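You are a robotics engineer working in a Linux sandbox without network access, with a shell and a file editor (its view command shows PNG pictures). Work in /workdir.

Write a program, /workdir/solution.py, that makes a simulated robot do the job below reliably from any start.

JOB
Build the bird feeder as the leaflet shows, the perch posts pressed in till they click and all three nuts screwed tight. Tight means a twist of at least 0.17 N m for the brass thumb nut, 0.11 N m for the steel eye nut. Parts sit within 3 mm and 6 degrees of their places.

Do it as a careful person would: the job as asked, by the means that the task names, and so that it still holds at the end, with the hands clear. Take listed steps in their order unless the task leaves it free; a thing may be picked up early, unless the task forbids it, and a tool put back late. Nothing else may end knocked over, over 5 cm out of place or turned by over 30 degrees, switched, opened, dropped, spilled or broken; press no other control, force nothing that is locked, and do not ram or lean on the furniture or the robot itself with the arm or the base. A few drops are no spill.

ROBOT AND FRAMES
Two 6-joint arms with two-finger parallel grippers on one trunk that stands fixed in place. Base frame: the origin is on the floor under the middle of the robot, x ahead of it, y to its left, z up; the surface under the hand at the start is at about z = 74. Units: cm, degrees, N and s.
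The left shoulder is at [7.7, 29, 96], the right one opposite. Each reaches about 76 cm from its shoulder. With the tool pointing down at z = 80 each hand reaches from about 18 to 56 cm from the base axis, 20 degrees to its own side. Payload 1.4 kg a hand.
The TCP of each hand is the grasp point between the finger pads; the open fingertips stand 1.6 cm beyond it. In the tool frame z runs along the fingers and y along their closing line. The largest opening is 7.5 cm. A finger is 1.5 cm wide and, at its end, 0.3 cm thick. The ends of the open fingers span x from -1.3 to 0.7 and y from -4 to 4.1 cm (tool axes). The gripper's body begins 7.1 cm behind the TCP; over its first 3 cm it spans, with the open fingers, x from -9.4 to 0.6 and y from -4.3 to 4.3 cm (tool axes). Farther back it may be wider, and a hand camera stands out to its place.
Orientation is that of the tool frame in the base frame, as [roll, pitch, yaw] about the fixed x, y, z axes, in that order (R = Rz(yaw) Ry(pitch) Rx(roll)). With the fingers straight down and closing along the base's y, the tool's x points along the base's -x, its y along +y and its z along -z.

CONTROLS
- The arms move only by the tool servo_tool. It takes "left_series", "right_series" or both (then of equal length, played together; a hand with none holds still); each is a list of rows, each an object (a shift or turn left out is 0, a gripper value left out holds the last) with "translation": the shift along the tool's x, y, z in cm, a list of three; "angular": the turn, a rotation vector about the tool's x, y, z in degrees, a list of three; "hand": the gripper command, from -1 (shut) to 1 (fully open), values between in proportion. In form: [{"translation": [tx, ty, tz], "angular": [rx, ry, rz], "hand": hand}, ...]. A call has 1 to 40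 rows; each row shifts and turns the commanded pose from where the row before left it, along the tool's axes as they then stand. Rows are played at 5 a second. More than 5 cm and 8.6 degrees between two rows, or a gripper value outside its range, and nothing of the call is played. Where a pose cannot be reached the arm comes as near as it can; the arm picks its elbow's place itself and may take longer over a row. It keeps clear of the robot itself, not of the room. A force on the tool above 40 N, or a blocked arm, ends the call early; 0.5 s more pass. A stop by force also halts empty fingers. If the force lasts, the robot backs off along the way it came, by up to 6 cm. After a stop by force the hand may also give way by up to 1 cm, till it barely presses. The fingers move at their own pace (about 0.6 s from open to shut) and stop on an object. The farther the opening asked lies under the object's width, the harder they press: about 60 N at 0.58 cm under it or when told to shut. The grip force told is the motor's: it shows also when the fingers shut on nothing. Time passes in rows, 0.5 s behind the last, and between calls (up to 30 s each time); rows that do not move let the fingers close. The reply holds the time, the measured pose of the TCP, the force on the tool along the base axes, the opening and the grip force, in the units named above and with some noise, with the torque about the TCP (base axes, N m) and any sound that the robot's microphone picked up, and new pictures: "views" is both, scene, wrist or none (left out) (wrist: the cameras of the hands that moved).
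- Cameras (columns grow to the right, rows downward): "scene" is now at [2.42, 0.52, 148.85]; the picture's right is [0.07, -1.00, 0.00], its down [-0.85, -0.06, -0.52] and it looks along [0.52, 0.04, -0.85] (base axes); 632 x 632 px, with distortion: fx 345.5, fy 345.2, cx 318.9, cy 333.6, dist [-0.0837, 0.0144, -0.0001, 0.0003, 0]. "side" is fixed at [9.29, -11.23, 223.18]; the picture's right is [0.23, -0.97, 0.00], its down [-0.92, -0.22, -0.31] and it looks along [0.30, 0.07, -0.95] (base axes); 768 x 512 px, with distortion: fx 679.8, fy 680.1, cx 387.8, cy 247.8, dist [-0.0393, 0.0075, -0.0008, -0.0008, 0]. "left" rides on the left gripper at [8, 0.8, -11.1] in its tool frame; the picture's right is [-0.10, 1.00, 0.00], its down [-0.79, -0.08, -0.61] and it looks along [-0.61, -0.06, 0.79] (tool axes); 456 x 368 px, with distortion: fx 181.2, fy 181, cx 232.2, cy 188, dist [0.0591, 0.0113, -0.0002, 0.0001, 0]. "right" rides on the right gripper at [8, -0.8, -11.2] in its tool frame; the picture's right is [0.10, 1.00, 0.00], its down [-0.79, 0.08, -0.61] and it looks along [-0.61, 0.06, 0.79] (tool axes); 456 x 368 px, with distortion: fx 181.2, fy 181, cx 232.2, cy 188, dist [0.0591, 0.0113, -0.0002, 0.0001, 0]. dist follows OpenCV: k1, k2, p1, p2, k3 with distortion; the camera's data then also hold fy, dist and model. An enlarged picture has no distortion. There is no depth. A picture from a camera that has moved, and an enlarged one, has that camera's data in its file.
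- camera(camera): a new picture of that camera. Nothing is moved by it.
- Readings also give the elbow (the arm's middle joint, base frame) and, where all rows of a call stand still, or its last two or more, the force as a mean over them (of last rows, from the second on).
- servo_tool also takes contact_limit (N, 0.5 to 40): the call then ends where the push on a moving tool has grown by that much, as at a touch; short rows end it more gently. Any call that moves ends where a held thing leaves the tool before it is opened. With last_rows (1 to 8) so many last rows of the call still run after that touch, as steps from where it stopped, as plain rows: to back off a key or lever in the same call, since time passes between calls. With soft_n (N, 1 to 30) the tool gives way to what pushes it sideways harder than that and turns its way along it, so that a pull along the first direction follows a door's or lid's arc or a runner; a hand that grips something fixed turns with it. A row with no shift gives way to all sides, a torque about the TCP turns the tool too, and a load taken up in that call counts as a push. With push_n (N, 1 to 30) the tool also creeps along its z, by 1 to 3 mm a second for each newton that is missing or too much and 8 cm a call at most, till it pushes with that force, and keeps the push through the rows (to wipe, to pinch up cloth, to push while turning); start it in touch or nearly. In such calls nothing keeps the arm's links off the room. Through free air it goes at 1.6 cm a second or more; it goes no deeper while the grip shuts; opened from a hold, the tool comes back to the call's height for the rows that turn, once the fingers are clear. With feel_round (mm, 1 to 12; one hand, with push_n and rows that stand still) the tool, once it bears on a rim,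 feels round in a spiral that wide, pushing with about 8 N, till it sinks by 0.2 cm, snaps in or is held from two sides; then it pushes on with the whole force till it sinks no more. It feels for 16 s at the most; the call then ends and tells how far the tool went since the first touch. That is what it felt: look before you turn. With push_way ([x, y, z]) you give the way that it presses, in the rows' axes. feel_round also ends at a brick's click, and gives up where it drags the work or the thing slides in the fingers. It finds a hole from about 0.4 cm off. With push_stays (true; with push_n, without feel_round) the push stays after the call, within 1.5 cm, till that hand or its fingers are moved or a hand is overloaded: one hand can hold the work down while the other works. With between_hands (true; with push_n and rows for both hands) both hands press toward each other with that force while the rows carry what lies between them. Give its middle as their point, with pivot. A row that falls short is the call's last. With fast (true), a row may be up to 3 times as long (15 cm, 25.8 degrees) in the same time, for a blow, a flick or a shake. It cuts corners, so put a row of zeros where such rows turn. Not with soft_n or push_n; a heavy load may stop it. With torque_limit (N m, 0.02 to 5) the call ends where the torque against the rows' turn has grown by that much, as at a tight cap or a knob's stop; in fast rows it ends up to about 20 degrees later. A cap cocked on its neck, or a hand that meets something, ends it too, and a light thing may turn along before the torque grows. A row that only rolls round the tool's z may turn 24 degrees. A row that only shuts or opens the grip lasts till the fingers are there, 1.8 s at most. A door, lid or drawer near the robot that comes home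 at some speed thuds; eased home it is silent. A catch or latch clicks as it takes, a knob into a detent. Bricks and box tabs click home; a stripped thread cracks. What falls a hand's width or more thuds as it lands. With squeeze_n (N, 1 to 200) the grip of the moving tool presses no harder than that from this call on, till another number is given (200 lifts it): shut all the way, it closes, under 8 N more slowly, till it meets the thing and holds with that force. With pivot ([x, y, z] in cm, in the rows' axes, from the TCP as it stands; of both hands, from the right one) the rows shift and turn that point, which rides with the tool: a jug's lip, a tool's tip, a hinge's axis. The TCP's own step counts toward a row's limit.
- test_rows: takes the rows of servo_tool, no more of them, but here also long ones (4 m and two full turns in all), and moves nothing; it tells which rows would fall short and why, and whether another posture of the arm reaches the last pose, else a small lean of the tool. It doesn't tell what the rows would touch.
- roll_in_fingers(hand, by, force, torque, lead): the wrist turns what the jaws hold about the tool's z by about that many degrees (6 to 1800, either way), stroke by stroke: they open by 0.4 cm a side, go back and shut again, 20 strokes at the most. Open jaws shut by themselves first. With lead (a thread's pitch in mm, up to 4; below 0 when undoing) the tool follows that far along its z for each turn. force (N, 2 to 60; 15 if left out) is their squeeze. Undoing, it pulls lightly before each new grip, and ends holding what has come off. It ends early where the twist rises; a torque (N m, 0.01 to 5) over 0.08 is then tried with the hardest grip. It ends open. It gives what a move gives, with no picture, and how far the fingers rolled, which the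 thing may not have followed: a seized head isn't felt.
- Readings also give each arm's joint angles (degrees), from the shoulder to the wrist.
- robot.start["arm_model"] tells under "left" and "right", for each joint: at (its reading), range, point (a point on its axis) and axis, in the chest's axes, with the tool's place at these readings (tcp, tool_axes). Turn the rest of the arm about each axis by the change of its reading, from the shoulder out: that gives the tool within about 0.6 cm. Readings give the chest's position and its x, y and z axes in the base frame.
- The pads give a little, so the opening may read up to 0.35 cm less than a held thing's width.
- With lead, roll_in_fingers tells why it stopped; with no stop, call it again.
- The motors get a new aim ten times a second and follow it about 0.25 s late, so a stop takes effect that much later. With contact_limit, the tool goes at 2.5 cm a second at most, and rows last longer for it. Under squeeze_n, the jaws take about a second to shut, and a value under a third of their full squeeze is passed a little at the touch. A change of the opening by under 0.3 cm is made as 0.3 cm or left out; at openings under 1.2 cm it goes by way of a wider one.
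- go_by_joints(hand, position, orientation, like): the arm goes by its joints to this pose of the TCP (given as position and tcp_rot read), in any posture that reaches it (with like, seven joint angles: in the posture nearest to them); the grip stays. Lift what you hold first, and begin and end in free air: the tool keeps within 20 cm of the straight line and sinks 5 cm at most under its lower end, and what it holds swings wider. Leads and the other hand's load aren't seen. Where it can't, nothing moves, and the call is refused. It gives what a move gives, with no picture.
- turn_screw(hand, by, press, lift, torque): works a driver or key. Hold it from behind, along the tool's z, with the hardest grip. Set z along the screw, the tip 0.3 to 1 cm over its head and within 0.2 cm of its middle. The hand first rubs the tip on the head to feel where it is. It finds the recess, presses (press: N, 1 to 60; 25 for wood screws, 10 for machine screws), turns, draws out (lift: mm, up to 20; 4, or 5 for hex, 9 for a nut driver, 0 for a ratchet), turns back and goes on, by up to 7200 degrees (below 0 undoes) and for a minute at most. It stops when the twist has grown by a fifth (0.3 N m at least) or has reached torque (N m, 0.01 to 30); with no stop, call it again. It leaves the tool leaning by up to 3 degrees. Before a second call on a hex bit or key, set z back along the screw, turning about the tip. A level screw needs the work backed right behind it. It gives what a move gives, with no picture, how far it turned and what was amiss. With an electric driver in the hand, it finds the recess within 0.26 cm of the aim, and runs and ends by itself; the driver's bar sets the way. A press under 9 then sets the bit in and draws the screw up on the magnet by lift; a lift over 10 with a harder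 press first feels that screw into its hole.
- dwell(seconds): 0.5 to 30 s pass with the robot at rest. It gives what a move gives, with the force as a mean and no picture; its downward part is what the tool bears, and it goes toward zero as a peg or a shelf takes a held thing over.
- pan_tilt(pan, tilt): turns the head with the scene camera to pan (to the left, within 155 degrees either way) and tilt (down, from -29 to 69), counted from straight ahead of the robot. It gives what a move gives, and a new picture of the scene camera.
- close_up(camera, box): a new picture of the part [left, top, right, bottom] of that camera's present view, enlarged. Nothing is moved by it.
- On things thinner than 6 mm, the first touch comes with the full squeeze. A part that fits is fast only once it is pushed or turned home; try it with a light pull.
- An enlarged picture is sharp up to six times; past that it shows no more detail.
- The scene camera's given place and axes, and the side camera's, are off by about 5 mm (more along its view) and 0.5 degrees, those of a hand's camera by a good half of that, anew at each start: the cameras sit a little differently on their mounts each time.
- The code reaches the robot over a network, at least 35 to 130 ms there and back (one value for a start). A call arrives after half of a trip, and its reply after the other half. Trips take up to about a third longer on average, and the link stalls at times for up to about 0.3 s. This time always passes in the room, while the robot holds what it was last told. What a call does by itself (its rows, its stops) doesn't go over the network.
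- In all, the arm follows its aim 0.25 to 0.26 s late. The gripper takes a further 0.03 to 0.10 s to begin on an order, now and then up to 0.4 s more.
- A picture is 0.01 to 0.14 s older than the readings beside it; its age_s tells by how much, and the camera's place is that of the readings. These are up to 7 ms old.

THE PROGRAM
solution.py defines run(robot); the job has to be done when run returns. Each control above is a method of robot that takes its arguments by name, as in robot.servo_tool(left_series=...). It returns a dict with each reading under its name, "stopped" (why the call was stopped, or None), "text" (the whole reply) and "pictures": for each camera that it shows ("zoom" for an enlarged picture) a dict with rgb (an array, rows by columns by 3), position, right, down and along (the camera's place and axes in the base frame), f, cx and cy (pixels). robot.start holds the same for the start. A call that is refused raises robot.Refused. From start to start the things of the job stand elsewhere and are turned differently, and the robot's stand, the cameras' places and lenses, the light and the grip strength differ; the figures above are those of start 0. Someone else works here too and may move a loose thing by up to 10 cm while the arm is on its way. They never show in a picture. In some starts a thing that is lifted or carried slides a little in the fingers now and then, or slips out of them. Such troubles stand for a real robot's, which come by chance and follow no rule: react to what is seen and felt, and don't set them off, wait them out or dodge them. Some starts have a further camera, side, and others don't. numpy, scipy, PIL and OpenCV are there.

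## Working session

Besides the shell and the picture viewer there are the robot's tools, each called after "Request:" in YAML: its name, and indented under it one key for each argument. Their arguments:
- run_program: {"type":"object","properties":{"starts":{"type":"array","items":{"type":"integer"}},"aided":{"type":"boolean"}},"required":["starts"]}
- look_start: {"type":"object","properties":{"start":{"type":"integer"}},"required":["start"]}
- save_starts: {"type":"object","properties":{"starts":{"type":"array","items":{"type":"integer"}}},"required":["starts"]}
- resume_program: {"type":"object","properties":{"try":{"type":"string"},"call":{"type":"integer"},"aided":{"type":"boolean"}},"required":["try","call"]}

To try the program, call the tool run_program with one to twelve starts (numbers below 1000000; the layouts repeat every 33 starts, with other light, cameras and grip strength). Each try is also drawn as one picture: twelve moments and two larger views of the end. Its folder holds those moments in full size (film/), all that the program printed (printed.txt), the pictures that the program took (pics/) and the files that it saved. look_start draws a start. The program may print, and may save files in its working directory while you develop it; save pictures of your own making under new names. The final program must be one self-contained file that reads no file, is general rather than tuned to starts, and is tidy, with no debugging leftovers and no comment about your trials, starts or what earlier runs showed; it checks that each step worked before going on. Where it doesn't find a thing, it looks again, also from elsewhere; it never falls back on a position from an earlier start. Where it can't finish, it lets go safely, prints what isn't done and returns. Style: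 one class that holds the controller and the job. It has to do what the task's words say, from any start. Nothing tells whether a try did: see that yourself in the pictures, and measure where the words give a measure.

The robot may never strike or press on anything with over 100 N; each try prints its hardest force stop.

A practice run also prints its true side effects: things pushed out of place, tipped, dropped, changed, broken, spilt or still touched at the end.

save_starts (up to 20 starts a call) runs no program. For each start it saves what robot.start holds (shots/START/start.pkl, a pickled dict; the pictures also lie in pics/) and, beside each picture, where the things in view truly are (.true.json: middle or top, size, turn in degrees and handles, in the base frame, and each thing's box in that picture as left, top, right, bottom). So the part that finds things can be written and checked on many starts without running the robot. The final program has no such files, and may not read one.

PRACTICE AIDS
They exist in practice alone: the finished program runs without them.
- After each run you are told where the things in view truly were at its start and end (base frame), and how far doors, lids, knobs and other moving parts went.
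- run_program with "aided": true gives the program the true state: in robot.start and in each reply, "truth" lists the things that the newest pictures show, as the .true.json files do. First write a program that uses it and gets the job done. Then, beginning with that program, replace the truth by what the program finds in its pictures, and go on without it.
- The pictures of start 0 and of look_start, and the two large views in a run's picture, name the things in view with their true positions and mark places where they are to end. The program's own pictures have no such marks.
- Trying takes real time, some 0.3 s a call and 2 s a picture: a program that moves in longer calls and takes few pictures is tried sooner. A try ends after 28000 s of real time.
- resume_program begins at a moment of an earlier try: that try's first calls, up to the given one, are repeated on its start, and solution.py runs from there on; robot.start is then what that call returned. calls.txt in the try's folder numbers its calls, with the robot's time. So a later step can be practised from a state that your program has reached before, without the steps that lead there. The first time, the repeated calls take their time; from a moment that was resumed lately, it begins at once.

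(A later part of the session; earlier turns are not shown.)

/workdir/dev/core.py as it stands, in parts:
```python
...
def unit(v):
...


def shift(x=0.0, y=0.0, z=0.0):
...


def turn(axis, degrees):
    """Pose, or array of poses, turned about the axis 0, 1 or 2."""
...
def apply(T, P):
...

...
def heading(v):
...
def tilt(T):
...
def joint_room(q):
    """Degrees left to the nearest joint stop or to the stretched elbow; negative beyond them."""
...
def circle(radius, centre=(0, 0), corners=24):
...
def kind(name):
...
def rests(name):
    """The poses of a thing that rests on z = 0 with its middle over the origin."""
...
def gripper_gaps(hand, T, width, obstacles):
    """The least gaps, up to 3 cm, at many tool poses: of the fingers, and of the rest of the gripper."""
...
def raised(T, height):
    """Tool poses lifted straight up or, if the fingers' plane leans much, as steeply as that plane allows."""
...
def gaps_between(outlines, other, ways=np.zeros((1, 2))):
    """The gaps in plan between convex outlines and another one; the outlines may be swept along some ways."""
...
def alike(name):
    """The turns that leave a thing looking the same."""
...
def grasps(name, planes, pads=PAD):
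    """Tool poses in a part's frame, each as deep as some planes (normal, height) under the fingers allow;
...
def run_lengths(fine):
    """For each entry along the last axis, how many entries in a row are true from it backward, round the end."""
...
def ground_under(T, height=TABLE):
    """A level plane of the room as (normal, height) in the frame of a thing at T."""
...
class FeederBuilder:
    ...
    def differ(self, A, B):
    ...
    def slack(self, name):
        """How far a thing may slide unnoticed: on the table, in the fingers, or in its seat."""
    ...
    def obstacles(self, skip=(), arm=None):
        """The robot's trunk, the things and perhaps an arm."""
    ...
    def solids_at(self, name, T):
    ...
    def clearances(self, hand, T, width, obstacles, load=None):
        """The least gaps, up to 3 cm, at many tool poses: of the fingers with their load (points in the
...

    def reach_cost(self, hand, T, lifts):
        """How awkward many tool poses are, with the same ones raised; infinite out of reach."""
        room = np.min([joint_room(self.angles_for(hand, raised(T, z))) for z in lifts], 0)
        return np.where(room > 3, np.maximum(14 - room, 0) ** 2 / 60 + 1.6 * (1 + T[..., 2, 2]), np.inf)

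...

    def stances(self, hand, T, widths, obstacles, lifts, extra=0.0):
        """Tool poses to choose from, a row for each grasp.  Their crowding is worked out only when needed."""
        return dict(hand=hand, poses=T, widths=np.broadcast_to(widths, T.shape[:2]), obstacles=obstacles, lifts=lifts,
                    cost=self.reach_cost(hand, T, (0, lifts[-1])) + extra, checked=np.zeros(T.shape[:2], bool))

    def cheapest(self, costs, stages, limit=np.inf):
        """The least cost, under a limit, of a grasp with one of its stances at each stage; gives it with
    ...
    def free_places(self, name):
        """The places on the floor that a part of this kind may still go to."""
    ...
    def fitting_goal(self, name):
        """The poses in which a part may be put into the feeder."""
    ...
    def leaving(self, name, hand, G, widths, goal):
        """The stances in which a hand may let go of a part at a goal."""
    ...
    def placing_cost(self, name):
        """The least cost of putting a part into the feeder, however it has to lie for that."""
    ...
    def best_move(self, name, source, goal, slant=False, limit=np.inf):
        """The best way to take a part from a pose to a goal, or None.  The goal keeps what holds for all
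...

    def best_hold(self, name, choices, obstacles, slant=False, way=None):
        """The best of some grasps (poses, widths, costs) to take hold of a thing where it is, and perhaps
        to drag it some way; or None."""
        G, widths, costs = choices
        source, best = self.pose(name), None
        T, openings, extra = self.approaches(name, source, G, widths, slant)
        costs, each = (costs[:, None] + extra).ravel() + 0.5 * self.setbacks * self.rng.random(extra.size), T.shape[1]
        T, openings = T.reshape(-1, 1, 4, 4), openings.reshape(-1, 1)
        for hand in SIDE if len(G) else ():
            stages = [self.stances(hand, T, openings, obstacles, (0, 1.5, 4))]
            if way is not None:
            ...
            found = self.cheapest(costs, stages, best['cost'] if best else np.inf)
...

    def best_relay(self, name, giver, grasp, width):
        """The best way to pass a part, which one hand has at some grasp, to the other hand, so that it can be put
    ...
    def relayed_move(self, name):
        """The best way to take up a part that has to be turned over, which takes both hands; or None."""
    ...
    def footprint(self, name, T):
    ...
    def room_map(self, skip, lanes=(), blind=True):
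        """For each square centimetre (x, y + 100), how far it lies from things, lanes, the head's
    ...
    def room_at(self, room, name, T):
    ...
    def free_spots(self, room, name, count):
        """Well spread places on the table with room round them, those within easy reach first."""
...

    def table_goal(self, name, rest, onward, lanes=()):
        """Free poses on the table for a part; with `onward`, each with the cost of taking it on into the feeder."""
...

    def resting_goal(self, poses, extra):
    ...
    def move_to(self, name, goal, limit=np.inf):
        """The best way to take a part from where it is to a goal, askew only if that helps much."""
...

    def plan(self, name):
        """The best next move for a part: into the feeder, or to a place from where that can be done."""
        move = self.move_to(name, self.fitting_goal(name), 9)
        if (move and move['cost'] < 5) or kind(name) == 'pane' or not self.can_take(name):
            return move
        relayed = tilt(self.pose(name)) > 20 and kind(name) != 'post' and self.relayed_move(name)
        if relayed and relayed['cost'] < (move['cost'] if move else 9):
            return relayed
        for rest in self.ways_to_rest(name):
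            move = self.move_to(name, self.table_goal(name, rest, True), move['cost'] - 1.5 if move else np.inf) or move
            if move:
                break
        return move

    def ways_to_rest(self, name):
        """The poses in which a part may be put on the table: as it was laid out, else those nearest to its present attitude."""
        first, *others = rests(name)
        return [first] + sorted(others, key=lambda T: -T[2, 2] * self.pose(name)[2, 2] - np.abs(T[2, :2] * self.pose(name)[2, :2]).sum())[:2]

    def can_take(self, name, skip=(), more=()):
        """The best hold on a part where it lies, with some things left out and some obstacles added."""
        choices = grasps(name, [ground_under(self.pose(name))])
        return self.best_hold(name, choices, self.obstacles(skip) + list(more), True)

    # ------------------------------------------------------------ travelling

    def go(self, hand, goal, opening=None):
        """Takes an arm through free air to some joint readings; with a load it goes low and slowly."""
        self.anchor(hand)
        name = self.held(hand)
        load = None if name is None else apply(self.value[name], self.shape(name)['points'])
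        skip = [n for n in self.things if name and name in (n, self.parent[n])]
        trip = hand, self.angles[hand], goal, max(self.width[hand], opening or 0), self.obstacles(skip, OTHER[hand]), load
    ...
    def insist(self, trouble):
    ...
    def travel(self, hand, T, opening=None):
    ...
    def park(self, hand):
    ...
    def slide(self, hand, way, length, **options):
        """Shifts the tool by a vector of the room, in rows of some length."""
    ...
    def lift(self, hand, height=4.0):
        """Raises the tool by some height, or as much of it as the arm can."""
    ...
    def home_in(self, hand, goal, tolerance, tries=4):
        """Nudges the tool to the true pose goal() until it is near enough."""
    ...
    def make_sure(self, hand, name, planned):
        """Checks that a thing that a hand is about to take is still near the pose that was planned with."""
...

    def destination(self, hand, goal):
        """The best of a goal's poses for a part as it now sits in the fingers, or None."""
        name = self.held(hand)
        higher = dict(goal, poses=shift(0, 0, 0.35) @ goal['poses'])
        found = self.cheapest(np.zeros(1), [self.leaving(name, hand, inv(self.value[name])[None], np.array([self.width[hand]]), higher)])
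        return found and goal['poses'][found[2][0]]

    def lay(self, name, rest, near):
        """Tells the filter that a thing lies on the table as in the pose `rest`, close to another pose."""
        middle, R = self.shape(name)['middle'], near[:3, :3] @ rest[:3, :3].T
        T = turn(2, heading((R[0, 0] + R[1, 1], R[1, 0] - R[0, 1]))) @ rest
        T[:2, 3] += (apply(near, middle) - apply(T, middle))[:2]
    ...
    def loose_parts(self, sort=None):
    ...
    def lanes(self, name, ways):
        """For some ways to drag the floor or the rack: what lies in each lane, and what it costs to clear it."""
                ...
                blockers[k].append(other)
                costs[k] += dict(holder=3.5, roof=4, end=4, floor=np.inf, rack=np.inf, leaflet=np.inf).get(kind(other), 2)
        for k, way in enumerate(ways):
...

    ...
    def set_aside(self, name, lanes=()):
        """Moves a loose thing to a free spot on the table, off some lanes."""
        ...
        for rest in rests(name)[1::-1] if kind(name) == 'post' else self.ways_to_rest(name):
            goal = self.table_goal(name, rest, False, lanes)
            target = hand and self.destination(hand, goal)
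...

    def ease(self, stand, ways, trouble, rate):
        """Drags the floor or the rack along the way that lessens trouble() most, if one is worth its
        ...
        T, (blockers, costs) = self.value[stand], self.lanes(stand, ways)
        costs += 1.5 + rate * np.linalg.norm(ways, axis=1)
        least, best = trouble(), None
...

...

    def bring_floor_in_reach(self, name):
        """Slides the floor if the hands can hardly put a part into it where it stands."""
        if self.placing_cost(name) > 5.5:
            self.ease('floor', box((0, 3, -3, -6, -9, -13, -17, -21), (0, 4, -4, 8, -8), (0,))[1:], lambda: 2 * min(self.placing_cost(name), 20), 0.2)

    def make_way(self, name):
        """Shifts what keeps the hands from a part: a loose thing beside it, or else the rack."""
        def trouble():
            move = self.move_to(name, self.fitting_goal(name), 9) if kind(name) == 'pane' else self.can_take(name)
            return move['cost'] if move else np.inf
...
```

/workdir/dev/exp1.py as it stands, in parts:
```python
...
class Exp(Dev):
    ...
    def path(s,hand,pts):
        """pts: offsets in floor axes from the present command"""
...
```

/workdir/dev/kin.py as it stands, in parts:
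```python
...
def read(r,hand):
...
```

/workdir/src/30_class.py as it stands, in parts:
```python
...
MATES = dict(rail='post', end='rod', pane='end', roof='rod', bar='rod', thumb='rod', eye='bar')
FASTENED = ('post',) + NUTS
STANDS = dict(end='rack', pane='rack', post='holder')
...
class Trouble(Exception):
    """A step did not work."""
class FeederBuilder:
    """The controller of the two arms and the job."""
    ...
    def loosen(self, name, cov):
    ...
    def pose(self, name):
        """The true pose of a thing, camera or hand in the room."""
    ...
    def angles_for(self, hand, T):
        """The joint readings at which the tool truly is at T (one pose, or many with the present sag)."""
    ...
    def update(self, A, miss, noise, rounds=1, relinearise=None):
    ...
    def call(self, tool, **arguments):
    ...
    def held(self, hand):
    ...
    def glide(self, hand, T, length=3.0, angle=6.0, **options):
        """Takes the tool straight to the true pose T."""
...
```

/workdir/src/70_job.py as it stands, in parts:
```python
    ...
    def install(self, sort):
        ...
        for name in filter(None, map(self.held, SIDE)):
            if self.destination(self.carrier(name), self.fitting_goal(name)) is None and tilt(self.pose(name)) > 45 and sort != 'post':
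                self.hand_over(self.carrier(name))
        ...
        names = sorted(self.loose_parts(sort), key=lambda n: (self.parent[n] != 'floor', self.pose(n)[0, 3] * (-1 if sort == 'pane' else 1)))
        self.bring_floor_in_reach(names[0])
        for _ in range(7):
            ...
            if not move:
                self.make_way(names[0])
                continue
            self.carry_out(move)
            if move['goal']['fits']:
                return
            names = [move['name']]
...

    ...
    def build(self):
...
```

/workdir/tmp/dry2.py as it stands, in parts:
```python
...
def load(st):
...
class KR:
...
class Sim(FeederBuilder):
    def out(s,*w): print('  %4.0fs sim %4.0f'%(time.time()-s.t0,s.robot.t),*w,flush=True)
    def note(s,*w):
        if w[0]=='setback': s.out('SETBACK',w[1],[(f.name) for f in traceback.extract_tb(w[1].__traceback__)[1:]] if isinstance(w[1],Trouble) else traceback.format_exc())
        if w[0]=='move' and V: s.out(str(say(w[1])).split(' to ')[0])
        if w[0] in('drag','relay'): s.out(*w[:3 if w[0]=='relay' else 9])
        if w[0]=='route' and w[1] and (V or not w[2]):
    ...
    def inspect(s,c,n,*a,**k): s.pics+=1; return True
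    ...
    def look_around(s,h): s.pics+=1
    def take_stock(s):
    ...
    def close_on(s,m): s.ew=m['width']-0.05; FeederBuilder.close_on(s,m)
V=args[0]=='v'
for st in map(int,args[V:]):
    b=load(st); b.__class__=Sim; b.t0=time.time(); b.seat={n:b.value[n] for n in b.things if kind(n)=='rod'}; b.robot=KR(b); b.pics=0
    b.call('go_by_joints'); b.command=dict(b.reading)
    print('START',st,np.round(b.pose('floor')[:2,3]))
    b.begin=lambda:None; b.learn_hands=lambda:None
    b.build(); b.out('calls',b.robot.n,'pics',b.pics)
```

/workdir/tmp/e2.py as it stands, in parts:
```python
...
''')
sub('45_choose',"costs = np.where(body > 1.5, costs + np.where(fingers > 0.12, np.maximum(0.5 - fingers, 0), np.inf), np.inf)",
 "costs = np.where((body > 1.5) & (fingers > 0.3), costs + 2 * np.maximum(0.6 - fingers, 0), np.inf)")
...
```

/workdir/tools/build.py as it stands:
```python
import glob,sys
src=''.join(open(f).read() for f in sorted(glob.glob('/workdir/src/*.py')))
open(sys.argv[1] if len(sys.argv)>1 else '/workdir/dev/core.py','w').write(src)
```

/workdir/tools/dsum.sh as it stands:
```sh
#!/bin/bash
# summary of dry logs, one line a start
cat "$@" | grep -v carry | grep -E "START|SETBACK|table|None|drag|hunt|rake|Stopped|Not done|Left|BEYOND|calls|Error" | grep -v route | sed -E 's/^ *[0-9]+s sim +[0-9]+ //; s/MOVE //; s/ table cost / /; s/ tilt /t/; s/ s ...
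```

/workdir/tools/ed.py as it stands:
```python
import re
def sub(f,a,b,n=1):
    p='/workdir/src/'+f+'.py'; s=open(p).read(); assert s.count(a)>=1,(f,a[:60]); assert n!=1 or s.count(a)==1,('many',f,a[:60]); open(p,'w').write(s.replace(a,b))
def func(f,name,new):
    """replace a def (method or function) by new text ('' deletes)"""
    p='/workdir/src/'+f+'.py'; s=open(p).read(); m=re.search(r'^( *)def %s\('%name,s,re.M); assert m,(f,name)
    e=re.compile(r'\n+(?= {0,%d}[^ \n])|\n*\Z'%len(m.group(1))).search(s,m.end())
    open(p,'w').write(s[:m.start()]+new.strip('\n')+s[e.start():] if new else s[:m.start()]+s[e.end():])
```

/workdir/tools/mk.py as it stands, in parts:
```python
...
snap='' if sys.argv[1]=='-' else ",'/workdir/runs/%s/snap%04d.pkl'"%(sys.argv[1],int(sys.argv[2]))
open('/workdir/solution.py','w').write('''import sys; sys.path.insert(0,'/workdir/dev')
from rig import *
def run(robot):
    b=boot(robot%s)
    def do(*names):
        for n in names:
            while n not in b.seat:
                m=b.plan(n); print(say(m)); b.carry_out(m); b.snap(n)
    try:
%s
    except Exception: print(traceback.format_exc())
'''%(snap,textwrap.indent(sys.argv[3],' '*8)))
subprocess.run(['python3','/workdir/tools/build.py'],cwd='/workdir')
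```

View /workdir/tmp/a.jpg

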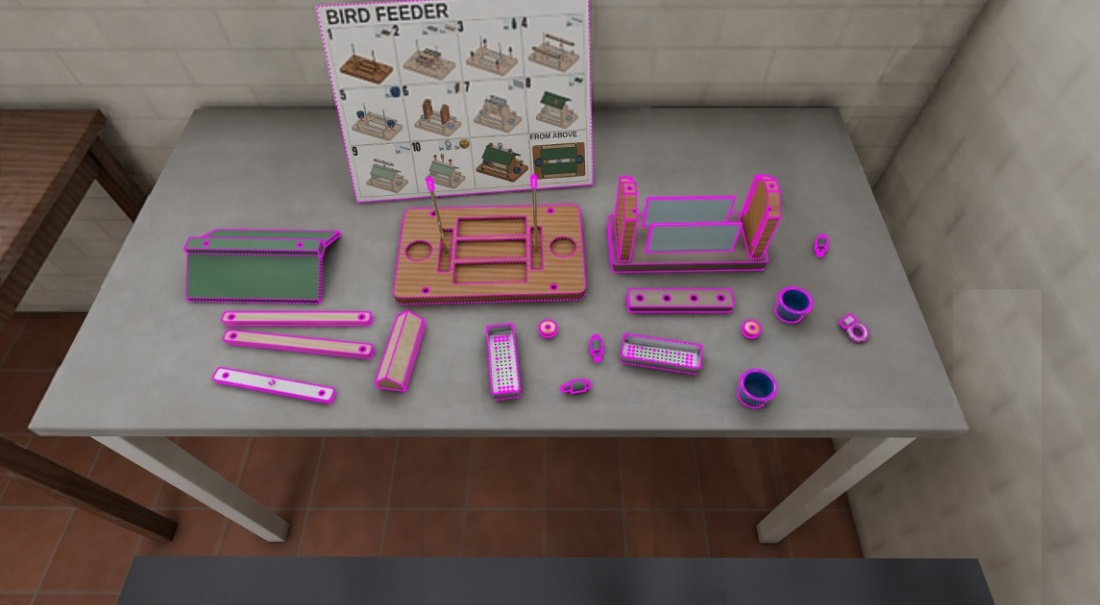

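```bash
cd /workdir && pkill -f dry2.py; python3 - <<'E'
s=open('tmp/dry2.py').read()
s=s.replace("        if w[0]=='move' and V:","""        if w[0]=='snap' or (w[0]=='setback' and not s.setbacks): pickle.dump({k:v for k,v in s.__dict__.items() if k not in('robot','begin','learn_hands')},open('/workdir/tmp/dry/%s%d.pkl'%('last' if w[0]=='snap' else 'bad',s.st),'wb'))
        if w[0]=='setback':
            if s.setbacks>=2: raise KeyboardInterrupt
        if w[0]=='move' and V:""")
s=s.replace("b.pics=0\n","b.pics=0; b.st=st\n")
s=s.replace("    b.build(); b.out(","    with contextlib.suppress(KeyboardInterrupt): b.build()\n    b.out(")
s=s.replace("for st in map(int,args[V:]):\n    b=load(st);","R=args[V]=='r'\nfor st in map(int,args[V+R:]):\n    b=load(st)\n    if R: b=ldry('last%d'%st); b.__class__=Sim; b.t0=time.time(); b.robot=KR(b); b.robot.T=dict(b.reading); b.call('go_by_joints'); b.command=dict(b.reading); b.begin=b.learn_hands=lambda:None; print('START',st,'resumed'); b.build(); continue\n    b;")
s=s.replace("V=args[0]=='v'","def ldry(n):\n    b=FeederBuilder.__new__(FeederBuilder); b.__dict__.update(pickle.load(open('/workdir/tmp/dry/%s.pkl'%n,'rb'))); return b\nV=args[0]=='v'")
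open('tmp/dry2.py','w').write(s)
open('tmp/ldry.py','w').write('''import sys; sys.path.insert(0,'/workdir/dev')
from rig import *
def ldry(n):
    b=FeederBuilder.__new__(FeederBuilder); b.__dict__.update(pickle.load(open('/workdir/tmp/dry/%s.pkl'%n,'rb'))); return b
def plan_view(b,f='/workdir/tmp/a.jpg',extra=()):
    im=np.full((640,960,3),255,np.uint8)
    px=lambda P:np.round(np.c_[480-7*P[:,1],700-7*P[:,0]]).astype(np.int32)
    cv2.polylines(im,[px(b.table[:,0])],True,(200,200,200),2)
    for n in b.things:
        cv2.polylines(im,[px(b.footprint(n,b.pose(n))[:,0])],True,(0,120,0) if n in b.seat else (0,0,0),1)
        if n not in b.seat: cv2.putText(im,n,tuple(int(v) for v in px(b.pose(n)[None,:2,3])[0]),0,0.4,(0,0,255))
    for x in range(20,91,10): cv2.putText(im,str(x),(0,700-7*x),0,0.4,(255,0,0))
    cv2.imwrite(f,im)
''')
E
mkdir -p tmp/dry; cat > tools/dry.sh <<'E'
#!/bin/bash
# dry.sh starts... : two processes
export OMP_NUM_THREADS=1 OPENBLAS_NUM_THREADS=1
cd /workdir; python3 tools/build.py
printf "%s\n" "$@" | xargs -P ${P:-2} -I{} sh -c "python3 tmp/dry2.py v $R {} > tmp/dry/{}.txt 2>&1"
for s in "$@"; do cat tmp/dry/$s.txt; done | tools/dsum.sh
E
chmod +x tools/dry.sh; W=200 tools/dry.sh 10 16 6 1 2 13
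```

```text
START 10 [42. 1.]: post 3 right 3.9 w4.0t15s0; post 4 right 3.4 w1.6t15s0; post 1 right 3.0 w1.6t0s0; post 2 right 9.9 w1.6t5s0; post 2 right 9.8 w1.6t0s0; post 2 left 9.8 w1.6t0s0; SETBACK post 2 can
START 16 [46. 3.]: drag floor [-5. -1. 0.] ; post 2 right 3.0 w1.6t0s0; post 1 right 4.5 w1.6t5s0; post 4 right 4.5 w1.6t5s0; hunt cup 2; SETBACK end 1 sits badly in the fingers ; calls 228 pics 223;
START 6 [53. 3.]: drag floor [0. 4. 0.] ; pan 1 left 3.7 w4.0t0s0; drag floor [-12. -3. 0.] ; post 1 right 3.0 w1.6t0s0; post 3 right 3.7 w1.6t0s0; cup 1 right 1.7 w4.8t45s0; None; drag rack [-10. 0. 
START 1 [37. 1.]: hunt wedge; post 4 right 3.4 w1.6t15s0; post 3 right 3.4 w1.6t0s0; post 1 right 3.5 w1.6t5s0; post 2 right 4.8 w1.6t15s0; SETBACK thumb 2 sits badly in the fingers ; calls 376 pics 3
START 2 [43. 15.]: drag floor [-2. -5. 0.] ; post 2 right 3.0 w1.6t0s0; post 1 right 3.0 w1.6t0s0; post 3 left 6.8 w4.0t40s0; None; drag rack [-5. 0. 0.] ; post 4 right 11.9 w4.0t45s0; cup 2 right 1.5
START 13 [48. -0.]: SETBACK wedge sits badly in the fingers ; drag floor [-7. 1. 0.] ; post 1 right 3.0 w1.6t0s0; hunt post 4; cup 1 right 1.7 w4.8t45s0; thumb 2 right 3.1 w2.5t0s0; calls 564 pics 498
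```

```bash
cd /workdir && cat > tmp/d1.py <<'E'
exec(open('/workdir/tmp/ldry.py').read())
def explain(b,name,hand,G,widths,goal):
    T=goal['poses'][None]@G[:,None]; st=b.leaving(name,hand,G,widths,goal)
    room=np.min([joint_room(b.angles_for(hand,raised(T,z))) for z in (0,goal['lifts'][-1])],0)
    for i,j in zip(*np.unravel_index(np.argsort(-room-100*(st['cost']<np.inf),None)[:4],room.shape)):
        print('   ',hand,'room %.1f cost %.1f tilt %.0f'%(room[i,j],st['cost'][i,j],180-tilt(T[i,j])),[np.round(b.clearances(hand,raised(T[i,j],z)[None],st['widths'][i,j],st['obstacles']),2).ravel().tolist() for z in goal['lifts']])
for n in ('bad16','bad1','bad2','bad13'):
    b=ldry(n); h=next(h for h in SIDE if b.held(h)); name=b.held(h); print(n,name,h,b.width[h],b.pose('floor')[:2,3],b.placing_cost(name))
    goal=b.fitting_goal(name); goal['poses']=shift(0,0,.35)@goal['poses']
    explain(b,name,h,inv(b.value[name])[None],np.array([b.width[h]]),goal)
for n,name in (('bad10','post 2'),('bad6','eye')):
    b=ldry(n); b.setbacks=0; print(n,b.placing_cost(name),b.pose('floor')[:2,3],[(b.pose('floor')@T)[:2,3] for T in b.free_places(name)],b.pose(name)[:3,2:].T)
    print(say(b.move_to(name,b.fitting_goal(name))))
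    if name=='eye': print(say(b.relayed_move(name)))
    plan_view(b,'/workdir/tmp/%s.jpg'%n)
E
python3 tmp/d1.py; grep -v carry tmp/dry/6.txt | tail -22 | cut -c1-130
```

```text
bad16 end 1 right 1.74 [40.58  1.57] 0.7682803593127907
    right room 2.2 cost inf tilt 40 [[1.35, 1.73], [1.35, 3.0], [1.64, 3.0], [3.0, 3.0]]
    right room -99.0 cost inf tilt 40 [[1.35, 2.39], [1.34, 3.0], [1.63, 3.0], [3.0, 3.0]]
bad1 thumb 2 right 2.41 [37.49  1.07] 1.4606529378582058
    right room 11.9 cost inf tilt 15 [[0.89, 3.0], [1.55, 3.0], [3.0, 3.0], [3.0, 3.0]]
    right room 11.8 cost inf tilt 15 [[0.89, 3.0], [1.55, 3.0], [3.0, 3.0], [3.0, 3.0]]
    right room 10.2 cost inf tilt 15 [[0.89, 3.0], [1.55, 3.0], [3.0, 3.0], [3.0, 3.0]]
    right room 9.9 cost inf tilt 15 [[0.89, 3.0], [1.55, 3.0], [3.0, 3.0], [3.0, 3.0]]
bad2 thumb 1 left 2.41 [40.68 10.26] 1.9038313113700511
    left room 10.1 cost inf tilt 5 [[0.97, 3.0], [1.63, 3.0], [3.0, 3.0], [3.0, 3.0]]
    left room 9.1 cost inf tilt 5 [[0.97, 3.0], [1.63, 3.0], [3.0, 3.0], [3.0, 3.0]]
    left room 7.9 cost inf tilt 5 [[0.97, 3.0], [1.63, 3.0], [3.0, 3.0], [3.0, 3.0]]
    left room 7.2 cost inf tilt 5 [[0.97, 3.0], [1.63, 3.0], [3.0, 3.0], [3.0, 3.0]]
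bad13 wedge right 3.89 [47.66 -0.35] 2.6117471424010126
    right room 24.3 cost 0.0 tilt 5 [[0.65, -0.02], [2.15, 0.5], [2.57, 1.54], [2.57, 1.54]]
    right room 2.9 cost inf tilt 5 [[0.65, 0.86], [2.15, 0.85], [2.6, 1.53], [2.6, 1.53]]
    right room -19.8 cost inf tilt 5 [[0.65, 0.36], [2.15, 0.87], [2.57, 1.54], [2.57, 1.54]]
    right room -99.0 cost inf tilt 5 [[0.65, -0.02], [2.15, 0.5], [2.6, 1.53], [2.6, 1.53]]
bad10 3.758318626084719 [42.06  0.88] [array([49.58, -9.65])] [[-0.   -1.    0.  ]
 [27.    2.02 74.8 ]]
None
bad6 1.4705489969100962 [41.18  4.3 ] [array([41.3 ,  4.28])] [[ 0.   -0.98 -0.19]
 [37.   27.11 75.19]]
None
None
    88s sim 1128 MOVE eye left table cost 9.6 w2.0 tilt 1 slant 0
    92s sim 1141 MOVE eye left table cost 9.6 w2.0 tilt 1 slant 0
    96s sim 1153 MOVE eye left table cost 9.6 w2.0 tilt 1 slant 0
   101s sim 1166 MOVE eye left table cost 9.6 w2.0 tilt 1 slant 0
   101s sim 1179 SETBACK eye cannot be brought to its place ['install', 'install']
   105s sim 1186 MOVE eye left table cost 9.8 w2.0 tilt 14 slant 0
   110s sim 1204 MOVE eye left table cost 9.7 w2.0 tilt 9 slant 0
   114s sim 1217 MOVE eye left table cost 9.7 w2.0 tilt 4 slant 0
   118s sim 1234 MOVE eye left table cost 9.7 w2.0 tilt 4 slant 0
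   122s sim 1246 MOVE eye left table cost 9.8 w2.0 tilt 9 slant 0
   126s sim 1259 MOVE eye left table cost 9.6 w2.0 tilt 1 slant 0
   131s sim 1276 MOVE eye left table cost 9.7 w2.0 tilt 4 slant 0
   131s sim 1289 SETBACK eye cannot be brought to its place ['install', 'install']
   135s sim 1296 MOVE eye left table cost 9.8 w2.0 tilt 9 slant 0
   139s sim 1311 MOVE eye left table cost 9.9 w2.0 tilt 9 slant 0
   144s sim 1324 MOVE eye left table cost 9.7 w2.0 tilt 4 slant 0
   148s sim 1341 MOVE eye left table cost 9.8 w2.0 tilt 4 slant 0
   152s sim 1358 MOVE eye left table cost 9.8 w2.0 tilt 14 slant 0
   156s sim 1375 MOVE eye left table cost 9.8 w2.0 tilt 1 slant 0
   161s sim 1388 MOVE eye left table cost 9.8 w2.0 tilt 1 slant 0
   161s sim 1400 SETBACK eye cannot be brought to its place ['install', 'install']
   161s sim 1400 calls 767 pics 669
```

```bash
cd /workdir && python3 - <<'E'
import sys; sys.path.insert(0,'tools')
from ed import *
func('45_choose','reach_cost','''
    def reach_cost(self, hand, T, lifts, least):
        """How awkward many tool poses are, with the same ones raised; infinite if the joints have less room than `least`."""
        room = np.min([joint_room(self.angles_for(hand, raised(T, z))) for z in lifts], 0)
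        return np.where(room > least, np.maximum(14 - room, 0) ** 2 / 60 + 1.6 * (1 + T[..., 2, 2]), np.inf)
''')
sub('45_choose',"def stances(self, hand, T, widths, obstacles, lifts, extra=0.0):","def stances(self, hand, T, widths, obstacles, lifts, extra=0.0, room=3):")
sub('45_choose',"cost=self.reach_cost(hand, T, (0, lifts[-1])) + extra,","cost=self.reach_cost(hand, T, (0, lifts[-1]), room) + extra,")
func('45_choose','leaving','''
    def leaving(self, name, hand, G, widths, goal, lenient=False):
        """The stances in which a hand may let go of a part at a goal."""
        T = goal['poses'][None] @ G[:, None]
        extra = goal['extra'] + (6 if goal['fits'] else 1) * np.maximum(T[..., 2, :3] @ SIGHT + 0.68, 0)
        if goal['fits'] and kind(name) in NUTS:    # the first stroke has to be made with the same grip
            stroke = 15 * run_lengths((joint_room(self.angles_for(hand, T)) > 4).reshape(len(G), -1, 24)).reshape(extra.shape)
            lean = np.arccos(np.clip(-T[..., 2, 2], -1, 1)) / DEG
            fine = (stroke > 100) & (lean < 32) if lenient else (stroke > 120) & (lean < 27)
            extra += np.where(fine, 0.01 * np.maximum(210 - stroke, 0) + 0.04 * lean, np.inf)
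        return self.stances(hand, T, np.maximum(widths + 0.45, 1.25)[:, None], self.obstacles([name]), goal['lifts'], extra, 0.5 if lenient else 3)
''')
func('45_choose','placing_cost','''
    def placing_costs(self, name):
        """For each hand, the least cost of putting a part into the feeder, however it has to lie for that."""
        goal = self.fitting_goal(name)
        G, widths, costs = grasps(name, [goal['plane']] + [ground_under(rests(name)[0], 0)] * (kind(name) not in ('eye', 'post')))
        return {hand: (self.cheapest(costs, [self.leaving(name, hand, G, widths, goal)]) or [np.inf])[0] for hand in SIDE}
''')
sub('45_choose',"def best_hold(self, name, choices, obstacles, slant=False, way=None):","def best_hold(self, name, choices, obstacles, slant=False, way=None, hands=SIDE):")
sub('45_choose',"for hand in SIDE if len(G) else ():\n            stages","for hand in hands if len(G) else ():\n            stages")
func('45_choose','relayed_move','''
    def relayed_move(self, name, giver):
        """The best way for a hand to take up a part that has to be turned over by passing it to the other hand; or None."""
        G, widths, costs = grasps(name, [ground_under(self.pose(name))])
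        for slant in (False,) * 5 + (True,) * 2:
            hold = self.best_hold(name, (G, widths, costs), self.obstacles(), slant, hands=[giver])
            onward = hold and self.best_relay(name, giver, hold['grasp'], hold['width'])
            if onward:
                return dict(hold, cost=hold['cost'] + 0.3 * onward['cost'], goal=onward['goal'], relayed=True)
            if hold:
                costs = np.where([self.differ(g, hold['grasp']) for g in G], costs, np.inf)
        return None
''')
func('45_choose','table_goal','''
    def table_goal(self, name, rest, onward=None, hands=SIDE, lanes=()):
        """Free poses on the table for a part, each with the cost of taking it on to a further goal.  Where that
        cannot be done, those within easy reach of one of some hands are the better."""
        room, poses, extra = self.room_map([name], lanes), [], []
        standing = tilt(rest) < 5
        for (x, y), yaw in itertools.product(self.free_spots(room, name, 14), range(0, self.shape(name)['headings'] if standing else 360, 20)):
            T = shift(x, y, TABLE) @ turn(2, yaw) @ rest
            spare = self.room_at(room, name, T)
            if spare > 1:
                move = onward and self.best_move(name, T, onward, limit=min(extra, default=5) + 3)
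                poses += list(T @ alike(name)) if standing else [T]
                far = min(np.hypot(x - 6, y - 30 * SIDE[hand]) for hand in hands)
                cost = move['cost'] if move else DEAD_END + 0.3 * max(far - 42, 0) + 0.3 * max(3 - spare, 0) + 0.3 * self.rng.random()
                extra += [cost] * (len(poses) - len(extra))
        return self.resting_goal(poses or [shift(999, 0, TABLE) @ rest], extra or [DEAD_END])
''')
func('45_choose','plan','''
    def plan(self, name):
        """The best next move for a part: into the feeder, or to a place from where that can be done."""
        fitting = self.fitting_goal(name)
        move = self.move_to(name, fitting, DEAD_END)
        if (move and move['cost'] < 5) or kind(name) == 'pane' or not self.can_take(name):
            return move
        costs = self.placing_costs(name)
        hands = [hand for hand in sorted(SIDE, key=costs.get) if costs[hand] < min(costs.values()) + 3] or list(SIDE)
        if tilt(self.pose(name)) > 20 and kind(name) != 'post':
            hands = [OTHER[hand] for hand in hands]
            for relayed in filter(None, (self.relayed_move(name, hand) for hand in hands)):
                if relayed['cost'] < (move['cost'] if move else DEAD_END):
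                    return relayed
        for goal in self.stopovers(name, fitting, hands):
            move = self.move_to(name, goal, move['cost'] - 1.5 if move else np.inf) or move
            if move:
                break
        return move

    def stopovers(self, name, fitting, hands):
        """Goals on the table from which a part may get on into the feeder, the most promising first."""
        first, *others = self.ways_to_rest(name)
        laid = self.table_goal(name, first, fitting, hands)
        if kind(name) == 'post' and (laid['extra'].min() > 6 or tilt(self.pose(name)) < 20):
            stood = self.table_goal(name, rests(name)[1], fitting, hands)
            yield stood
            laid = self.table_goal(name, first, stood, hands)
        yield laid
        for rest in others:
            yield self.table_goal(name, rest, fitting, hands)
''')
sub('30_class',"FASTENED = ","DEAD_END = 9    # the cost of a move from which no way on is known\nFASTENED = ")
func('50_move','destination','''
    def destination(self, hand, goal):
        """The best of a goal's poses for a part as it now sits in the fingers, or None."""
        name = self.held(hand)
        for height in (0.35, 0.1):
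            higher = dict(goal, poses=shift(0, 0, height) @ goal['poses'])
            found = self.cheapest(np.zeros(1), [self.leaving(name, hand, inv(self.value[name])[None], np.array([self.width[hand]]), higher, True)])
            if found:
                return goal['poses'][found[2][0]]
        return None
''')
sub('60_room',"goal = self.table_goal(name, rest, False, lanes)","goal = self.table_goal(name, rest, lanes=lanes)")
func('60_room','bring_floor_in_reach','''
    def bring_floor_in_reach(self, name):
        """Slides the floor if the hands can hardly put a part into it where it stands."""
        def trouble():
            return 2 * min(20, *self.placing_costs(name).values())

        if trouble() > 11:
            self.ease('floor', box((0, 3, -3, -6, -9, -13, -17, -21), (0, 4, -4, 8, -8), (0,))[1:], trouble, 0.2)
''')
sub('60_room',"dict(holder=3.5, roof=4, end=4,","dict(holder=3.5, roof=4, end=4, rail=3.5, bar=3,")
sub('60_room',"costs += 1.5 + rate * np.linalg.norm(ways, axis=1)","costs += 1.5 + rate * np.linalg.norm(ways, axis=1) + self.setbacks * self.rng.random(len(ways))")
func('60_room','make_way','''
    def best_rake(self, name):
        """The best way to slide a part toward the middle of the table under the shut fingertips, or None."""
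        T, shape, best = self.pose(name), self.shape(name), None
        middle = apply(T, (0, 0, 2.69) if name == 'eye' else shape['middle'])
        ways = 6 * turn(2, heading((38 - middle[0], -0.4 * middle[1])) + np.array([0, 25, -25, 50, -50]))[:, :3, 0]
        way = ways[np.argmin(self.lanes(name, ways)[1])]
        spot = middle - 0.3 * shape['size'].min() * unit(way)
        for hand, s in SIDE.items():
            facing = shift(*spot) @ turn(2, heading(spot - [6, 30 * s, 0]) + np.arange(0, 360, 15))
            tools = facing[:, None, None] @ turn(1, np.arange(180, 105, -7))[:, None] @ turn(2, np.arange(0, 360, 15)) @ shift(0.1, 0, -1.5)
            tools = shift(0, 0, shape['size'].min() + 1) @ tools[joint_room(self.angles_for(hand, tools)) > 3]
            for _ in range(7 * bool(len(tools))):
                tools[:, 2, 3] -= gripper_gaps(hand, tools, 0, self.solids_at(name, T))[0] - 0.15
            stages = [self.stances(hand, move @ tools[:, None], 0.0, self.obstacles(skip), (0,))
                      for move, skip in ((np.eye(4), ()), (shift(0, 0, 3), ()), (shift(*way / 2), [name]), (shift(*way), [name]))]
            found = self.cheapest(self.setbacks * self.rng.random(len(tools)), stages, best['cost'] if best else np.inf)
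            if found:
                best = dict(hand=hand, cost=found[0], reach=inv(T) @ tools[found[1]], way=way)
        return best

    def rake(self, name, move):
        """Presses the shut fingertips on a part that cannot be taken where it lies, and slides it over the table."""
        hand, planned = move['hand'], self.pose(name)

        def tool(height):
            return shift(0, 0, height) @ self.pose(name) @ move['reach']

        self.note('rake', name, hand, move['cost'], move['way'], 180 - tilt(tool(0)))
        self.park(OTHER[hand])
        self.travel(hand, tool(3), 0)
        self.look_around(hand)
        self.make_sure(hand, name, planned)
        self.insist(self.glide(hand, tool(0.6)))
        self.inspect(hand, name)
        self.home_in(hand, lambda: tool(0.6), 0.2, 3)
        depth = min(0.65, gripper_gaps(hand, tool(0)[None], 0, [])[0][0] - 0.15)
        self.insist(self.slide(hand, (tool(-depth)[2, 3] - self.pose(hand)[2, 3]) * UP, 0.2))
        self.note('pressed', depth, self.pose(hand)[:3, 3] - tool(0)[:3, 3], self.reply[hand + '_force'])
        stopped = self.slide(hand, move['way'], 0.4)
        self.note('raked', stopped, self.reply[hand + '_force'])
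        self.value[name] = shift(*move['way']) @ self.value[name]
        self.loosen(name, self.slack(name))
        self.lift(hand, 3)
        self.take_stock()

    def make_way(self, name):
        """Brings a part within reach: shifts a loose thing beside it, or the rack, or the part itself."""
        def trouble():
            move = self.move_to(name, self.fitting_goal(name), DEAD_END) if kind(name) == 'pane' else self.can_take(name)
            return move['cost'] if move else np.inf

        def trouble_to_rake():
            return (self.best_rake(name) or dict(cost=np.inf))['cost']

        outline, lies_free = self.footprint(name, self.pose(name)), self.parent[name] is None and kind(name) != 'pane'
        for other in [n for n in self.loose_parts() + ['holder'] if n in self.things and n != name and self.parent[n] is None]:
            if gaps_between(outline[:, 0], self.footprint(other, self.pose(other))[:, 0])[0] < 10 and kind(name) != 'pane' \\
                    and not self.can_take(name) and self.can_take(name, [other]) and self.can_take(other):
                return self.set_aside(other, [cv2.convexHull(np.vstack([outline + np.float32(p) for p in circle(6, corners=8)]))])
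        ways = box((0, -1.5, -3, -5, -7.5, -10, -13, -16, -19), (0, 3, -3, 6, -6, 10, -10), (0,))[1:]
        near_rack = 'rack' in self.things and gaps_between(outline[:, 0], self.footprint('rack', self.pose('rack'))[:, 0])[0] < 16
        if near_rack and self.ease('rack', ways, trouble, 0.25):
            return None
        move = lies_free and self.best_rake(name)
        if move:
            return self.rake(name, move)
        if not (lies_free and near_rack and self.ease('rack', ways, trouble_to_rake, 0.25)):
            raise Trouble(f'{name} is out of reach')
''')
sub('70_job',"""                self.make_way(names[0])
                continue
""","""                self.make_way(names[0])
                if names[0] not in self.things:
                    break
                continue
""")
s=open('tmp/dry2.py').read().replace("if w[0] in('drag','relay'): s.out(*w[:3 if w[0]=='relay' else 9])","if w[0] in('drag','relay','rake'): s.out(*w[:3 if w[0]=='relay' else 9])"); open('tmp/dry2.py','w').write(s)
E
W=600 tools/dry.sh 10 16 6 1 2 13 5 12
```

```text
START 10 [42. 1.]: post 3 right 4.4 w4.0t15s0; post 4 right 3.9 w1.6t15s0; post 1 right 3.5 w1.6t0s0; post 2 right 5.5 w1.6t40s15; cup 1 right 0.3 w4.8t0s0; thumb 1 right 3.2 w2.5t10s0; calls 599 pics 528;
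START 16 [46. 3.]: drag floor [-5. -1. 0.] ; post 2 right 3.5 w1.6t0s0; post 1 right 4.5 w1.6t5s0; post 4 right 4.8 w1.6t55s0; hunt cup 2; thumb 1 right 9.7 w2.5t0s0; thumb 1 left 9.7 w2.5t0s0; thumb 1 left 9.6 w2.5t0s0; thumb 1 left 9.7 w2.5t0s0; SETBACK thumb 1 cannot be brought to its place ; thumb 1 left 9.8 w2.5t0s0; thumb 1 left 9.7 w2.5t0s0; thumb 1 right 9.8 w2.5t0s0; SETBACK thumb 1 cannot be brought to its place ; thumb 1 right 9.8 w2.5t0s0; thumb 1 right 9.7 w2.5t0s0; thumb 1 right 9.8 w2.5t0s0; thumb 1 right 9.9 w2.5t0s0; thumb 1 right 9.8 w2.5t0s0; thumb 1 right 9.9 w2.5t0s0; SETB
START 6 [53. 3.]: drag floor [-3. 0. 0.] ; drag floor [-9. 1. 0.] ; post 4 right 3.0 w1.6t0s0; post 1 right 3.5 w1.6t0s0; post 3 right 3.4 w1.6t0s0; cup 1 right 2.1 w4.8t50s0; None; drag rack [-10. 0. 0.] ; thumb 2 right 3.8 w2.5t40s0; eye left 18.2 w3.2t50s15; drag rack [10.05 0. 0. ] ; calls 652 pics 576;
START 1 [37. 1.]: hunt wedge; post 4 right 3.4 w1.6t15s0; post 3 right 3.8 w1.6t0s0; post 1 right 3.9 w1.6t5s0; post 2 right 5.4 w1.6t15s0; calls 507 pics 469;
START 2 [43. 15.]: drag floor [-2. -5. 0.] ; post 2 right 3.0 w1.6t0s0; post 1 right 3.5 w1.6t0s0; post 3 left 6.8 w4.0t40s0; None; drag rack [-5. 0. 0.] ; post 4 right 7.8 w4.0t35s0; post 4 right 4.7 w1.6t40s0; cup 2 right 1.5 w4.8t0s0; thumb 1 right 2.5 w2.5t0s0; thumb 2 left 5.7 w2.5t35s0; drag rack [ 5.01 -0. 0. ] ; calls 677 pics 584;
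START 13 [48. -0.]: drag floor [-7. 1. 0.] ; post 1 right 3.5 w1.6t0s0; hunt post 4; cup 1 right 1.7 w4.8t45s0; thumb 2 right 3.1 w2.5t0s0; calls 550 pics 490;
START 5 [47. 6.]: drag floor [-6. -3. 0.] ; post 1 right 3.5 w1.6t0s0; post 3 right 3.9 w1.6t15s0; post 2 right 5.5 w1.6t40s0; post 4 right 5.2 w1.6t40s15; None; drag rack [-1.5 0. 0. ] ; thumb 2 left 4.2 w2.5t40s0; None; rake eye right 2.857084122863865 [-5.94 0.88 0. ] 56.0; eye right 18.2 w3.2t45s24; calls 617 pics 544;
START 12 [66. 10.]: drag floor [-13. 0. 0.] ; pan 2 right 2.3 w4.0t15s0; drag floor [-11. -3. 0.] ; post 2 right 5.3 w1.6t35s0; hunt post 4; cup 1 right 1.1 w4.8t0s0; end 1 right 2.7 w1.8t40s0; None; drag rack [-16. 0. 0.] ; thumb 2 right 2.4 w2.5t0s0; drag rack [15.99 -0.01 0. ] ; calls 710 pics 606;
```

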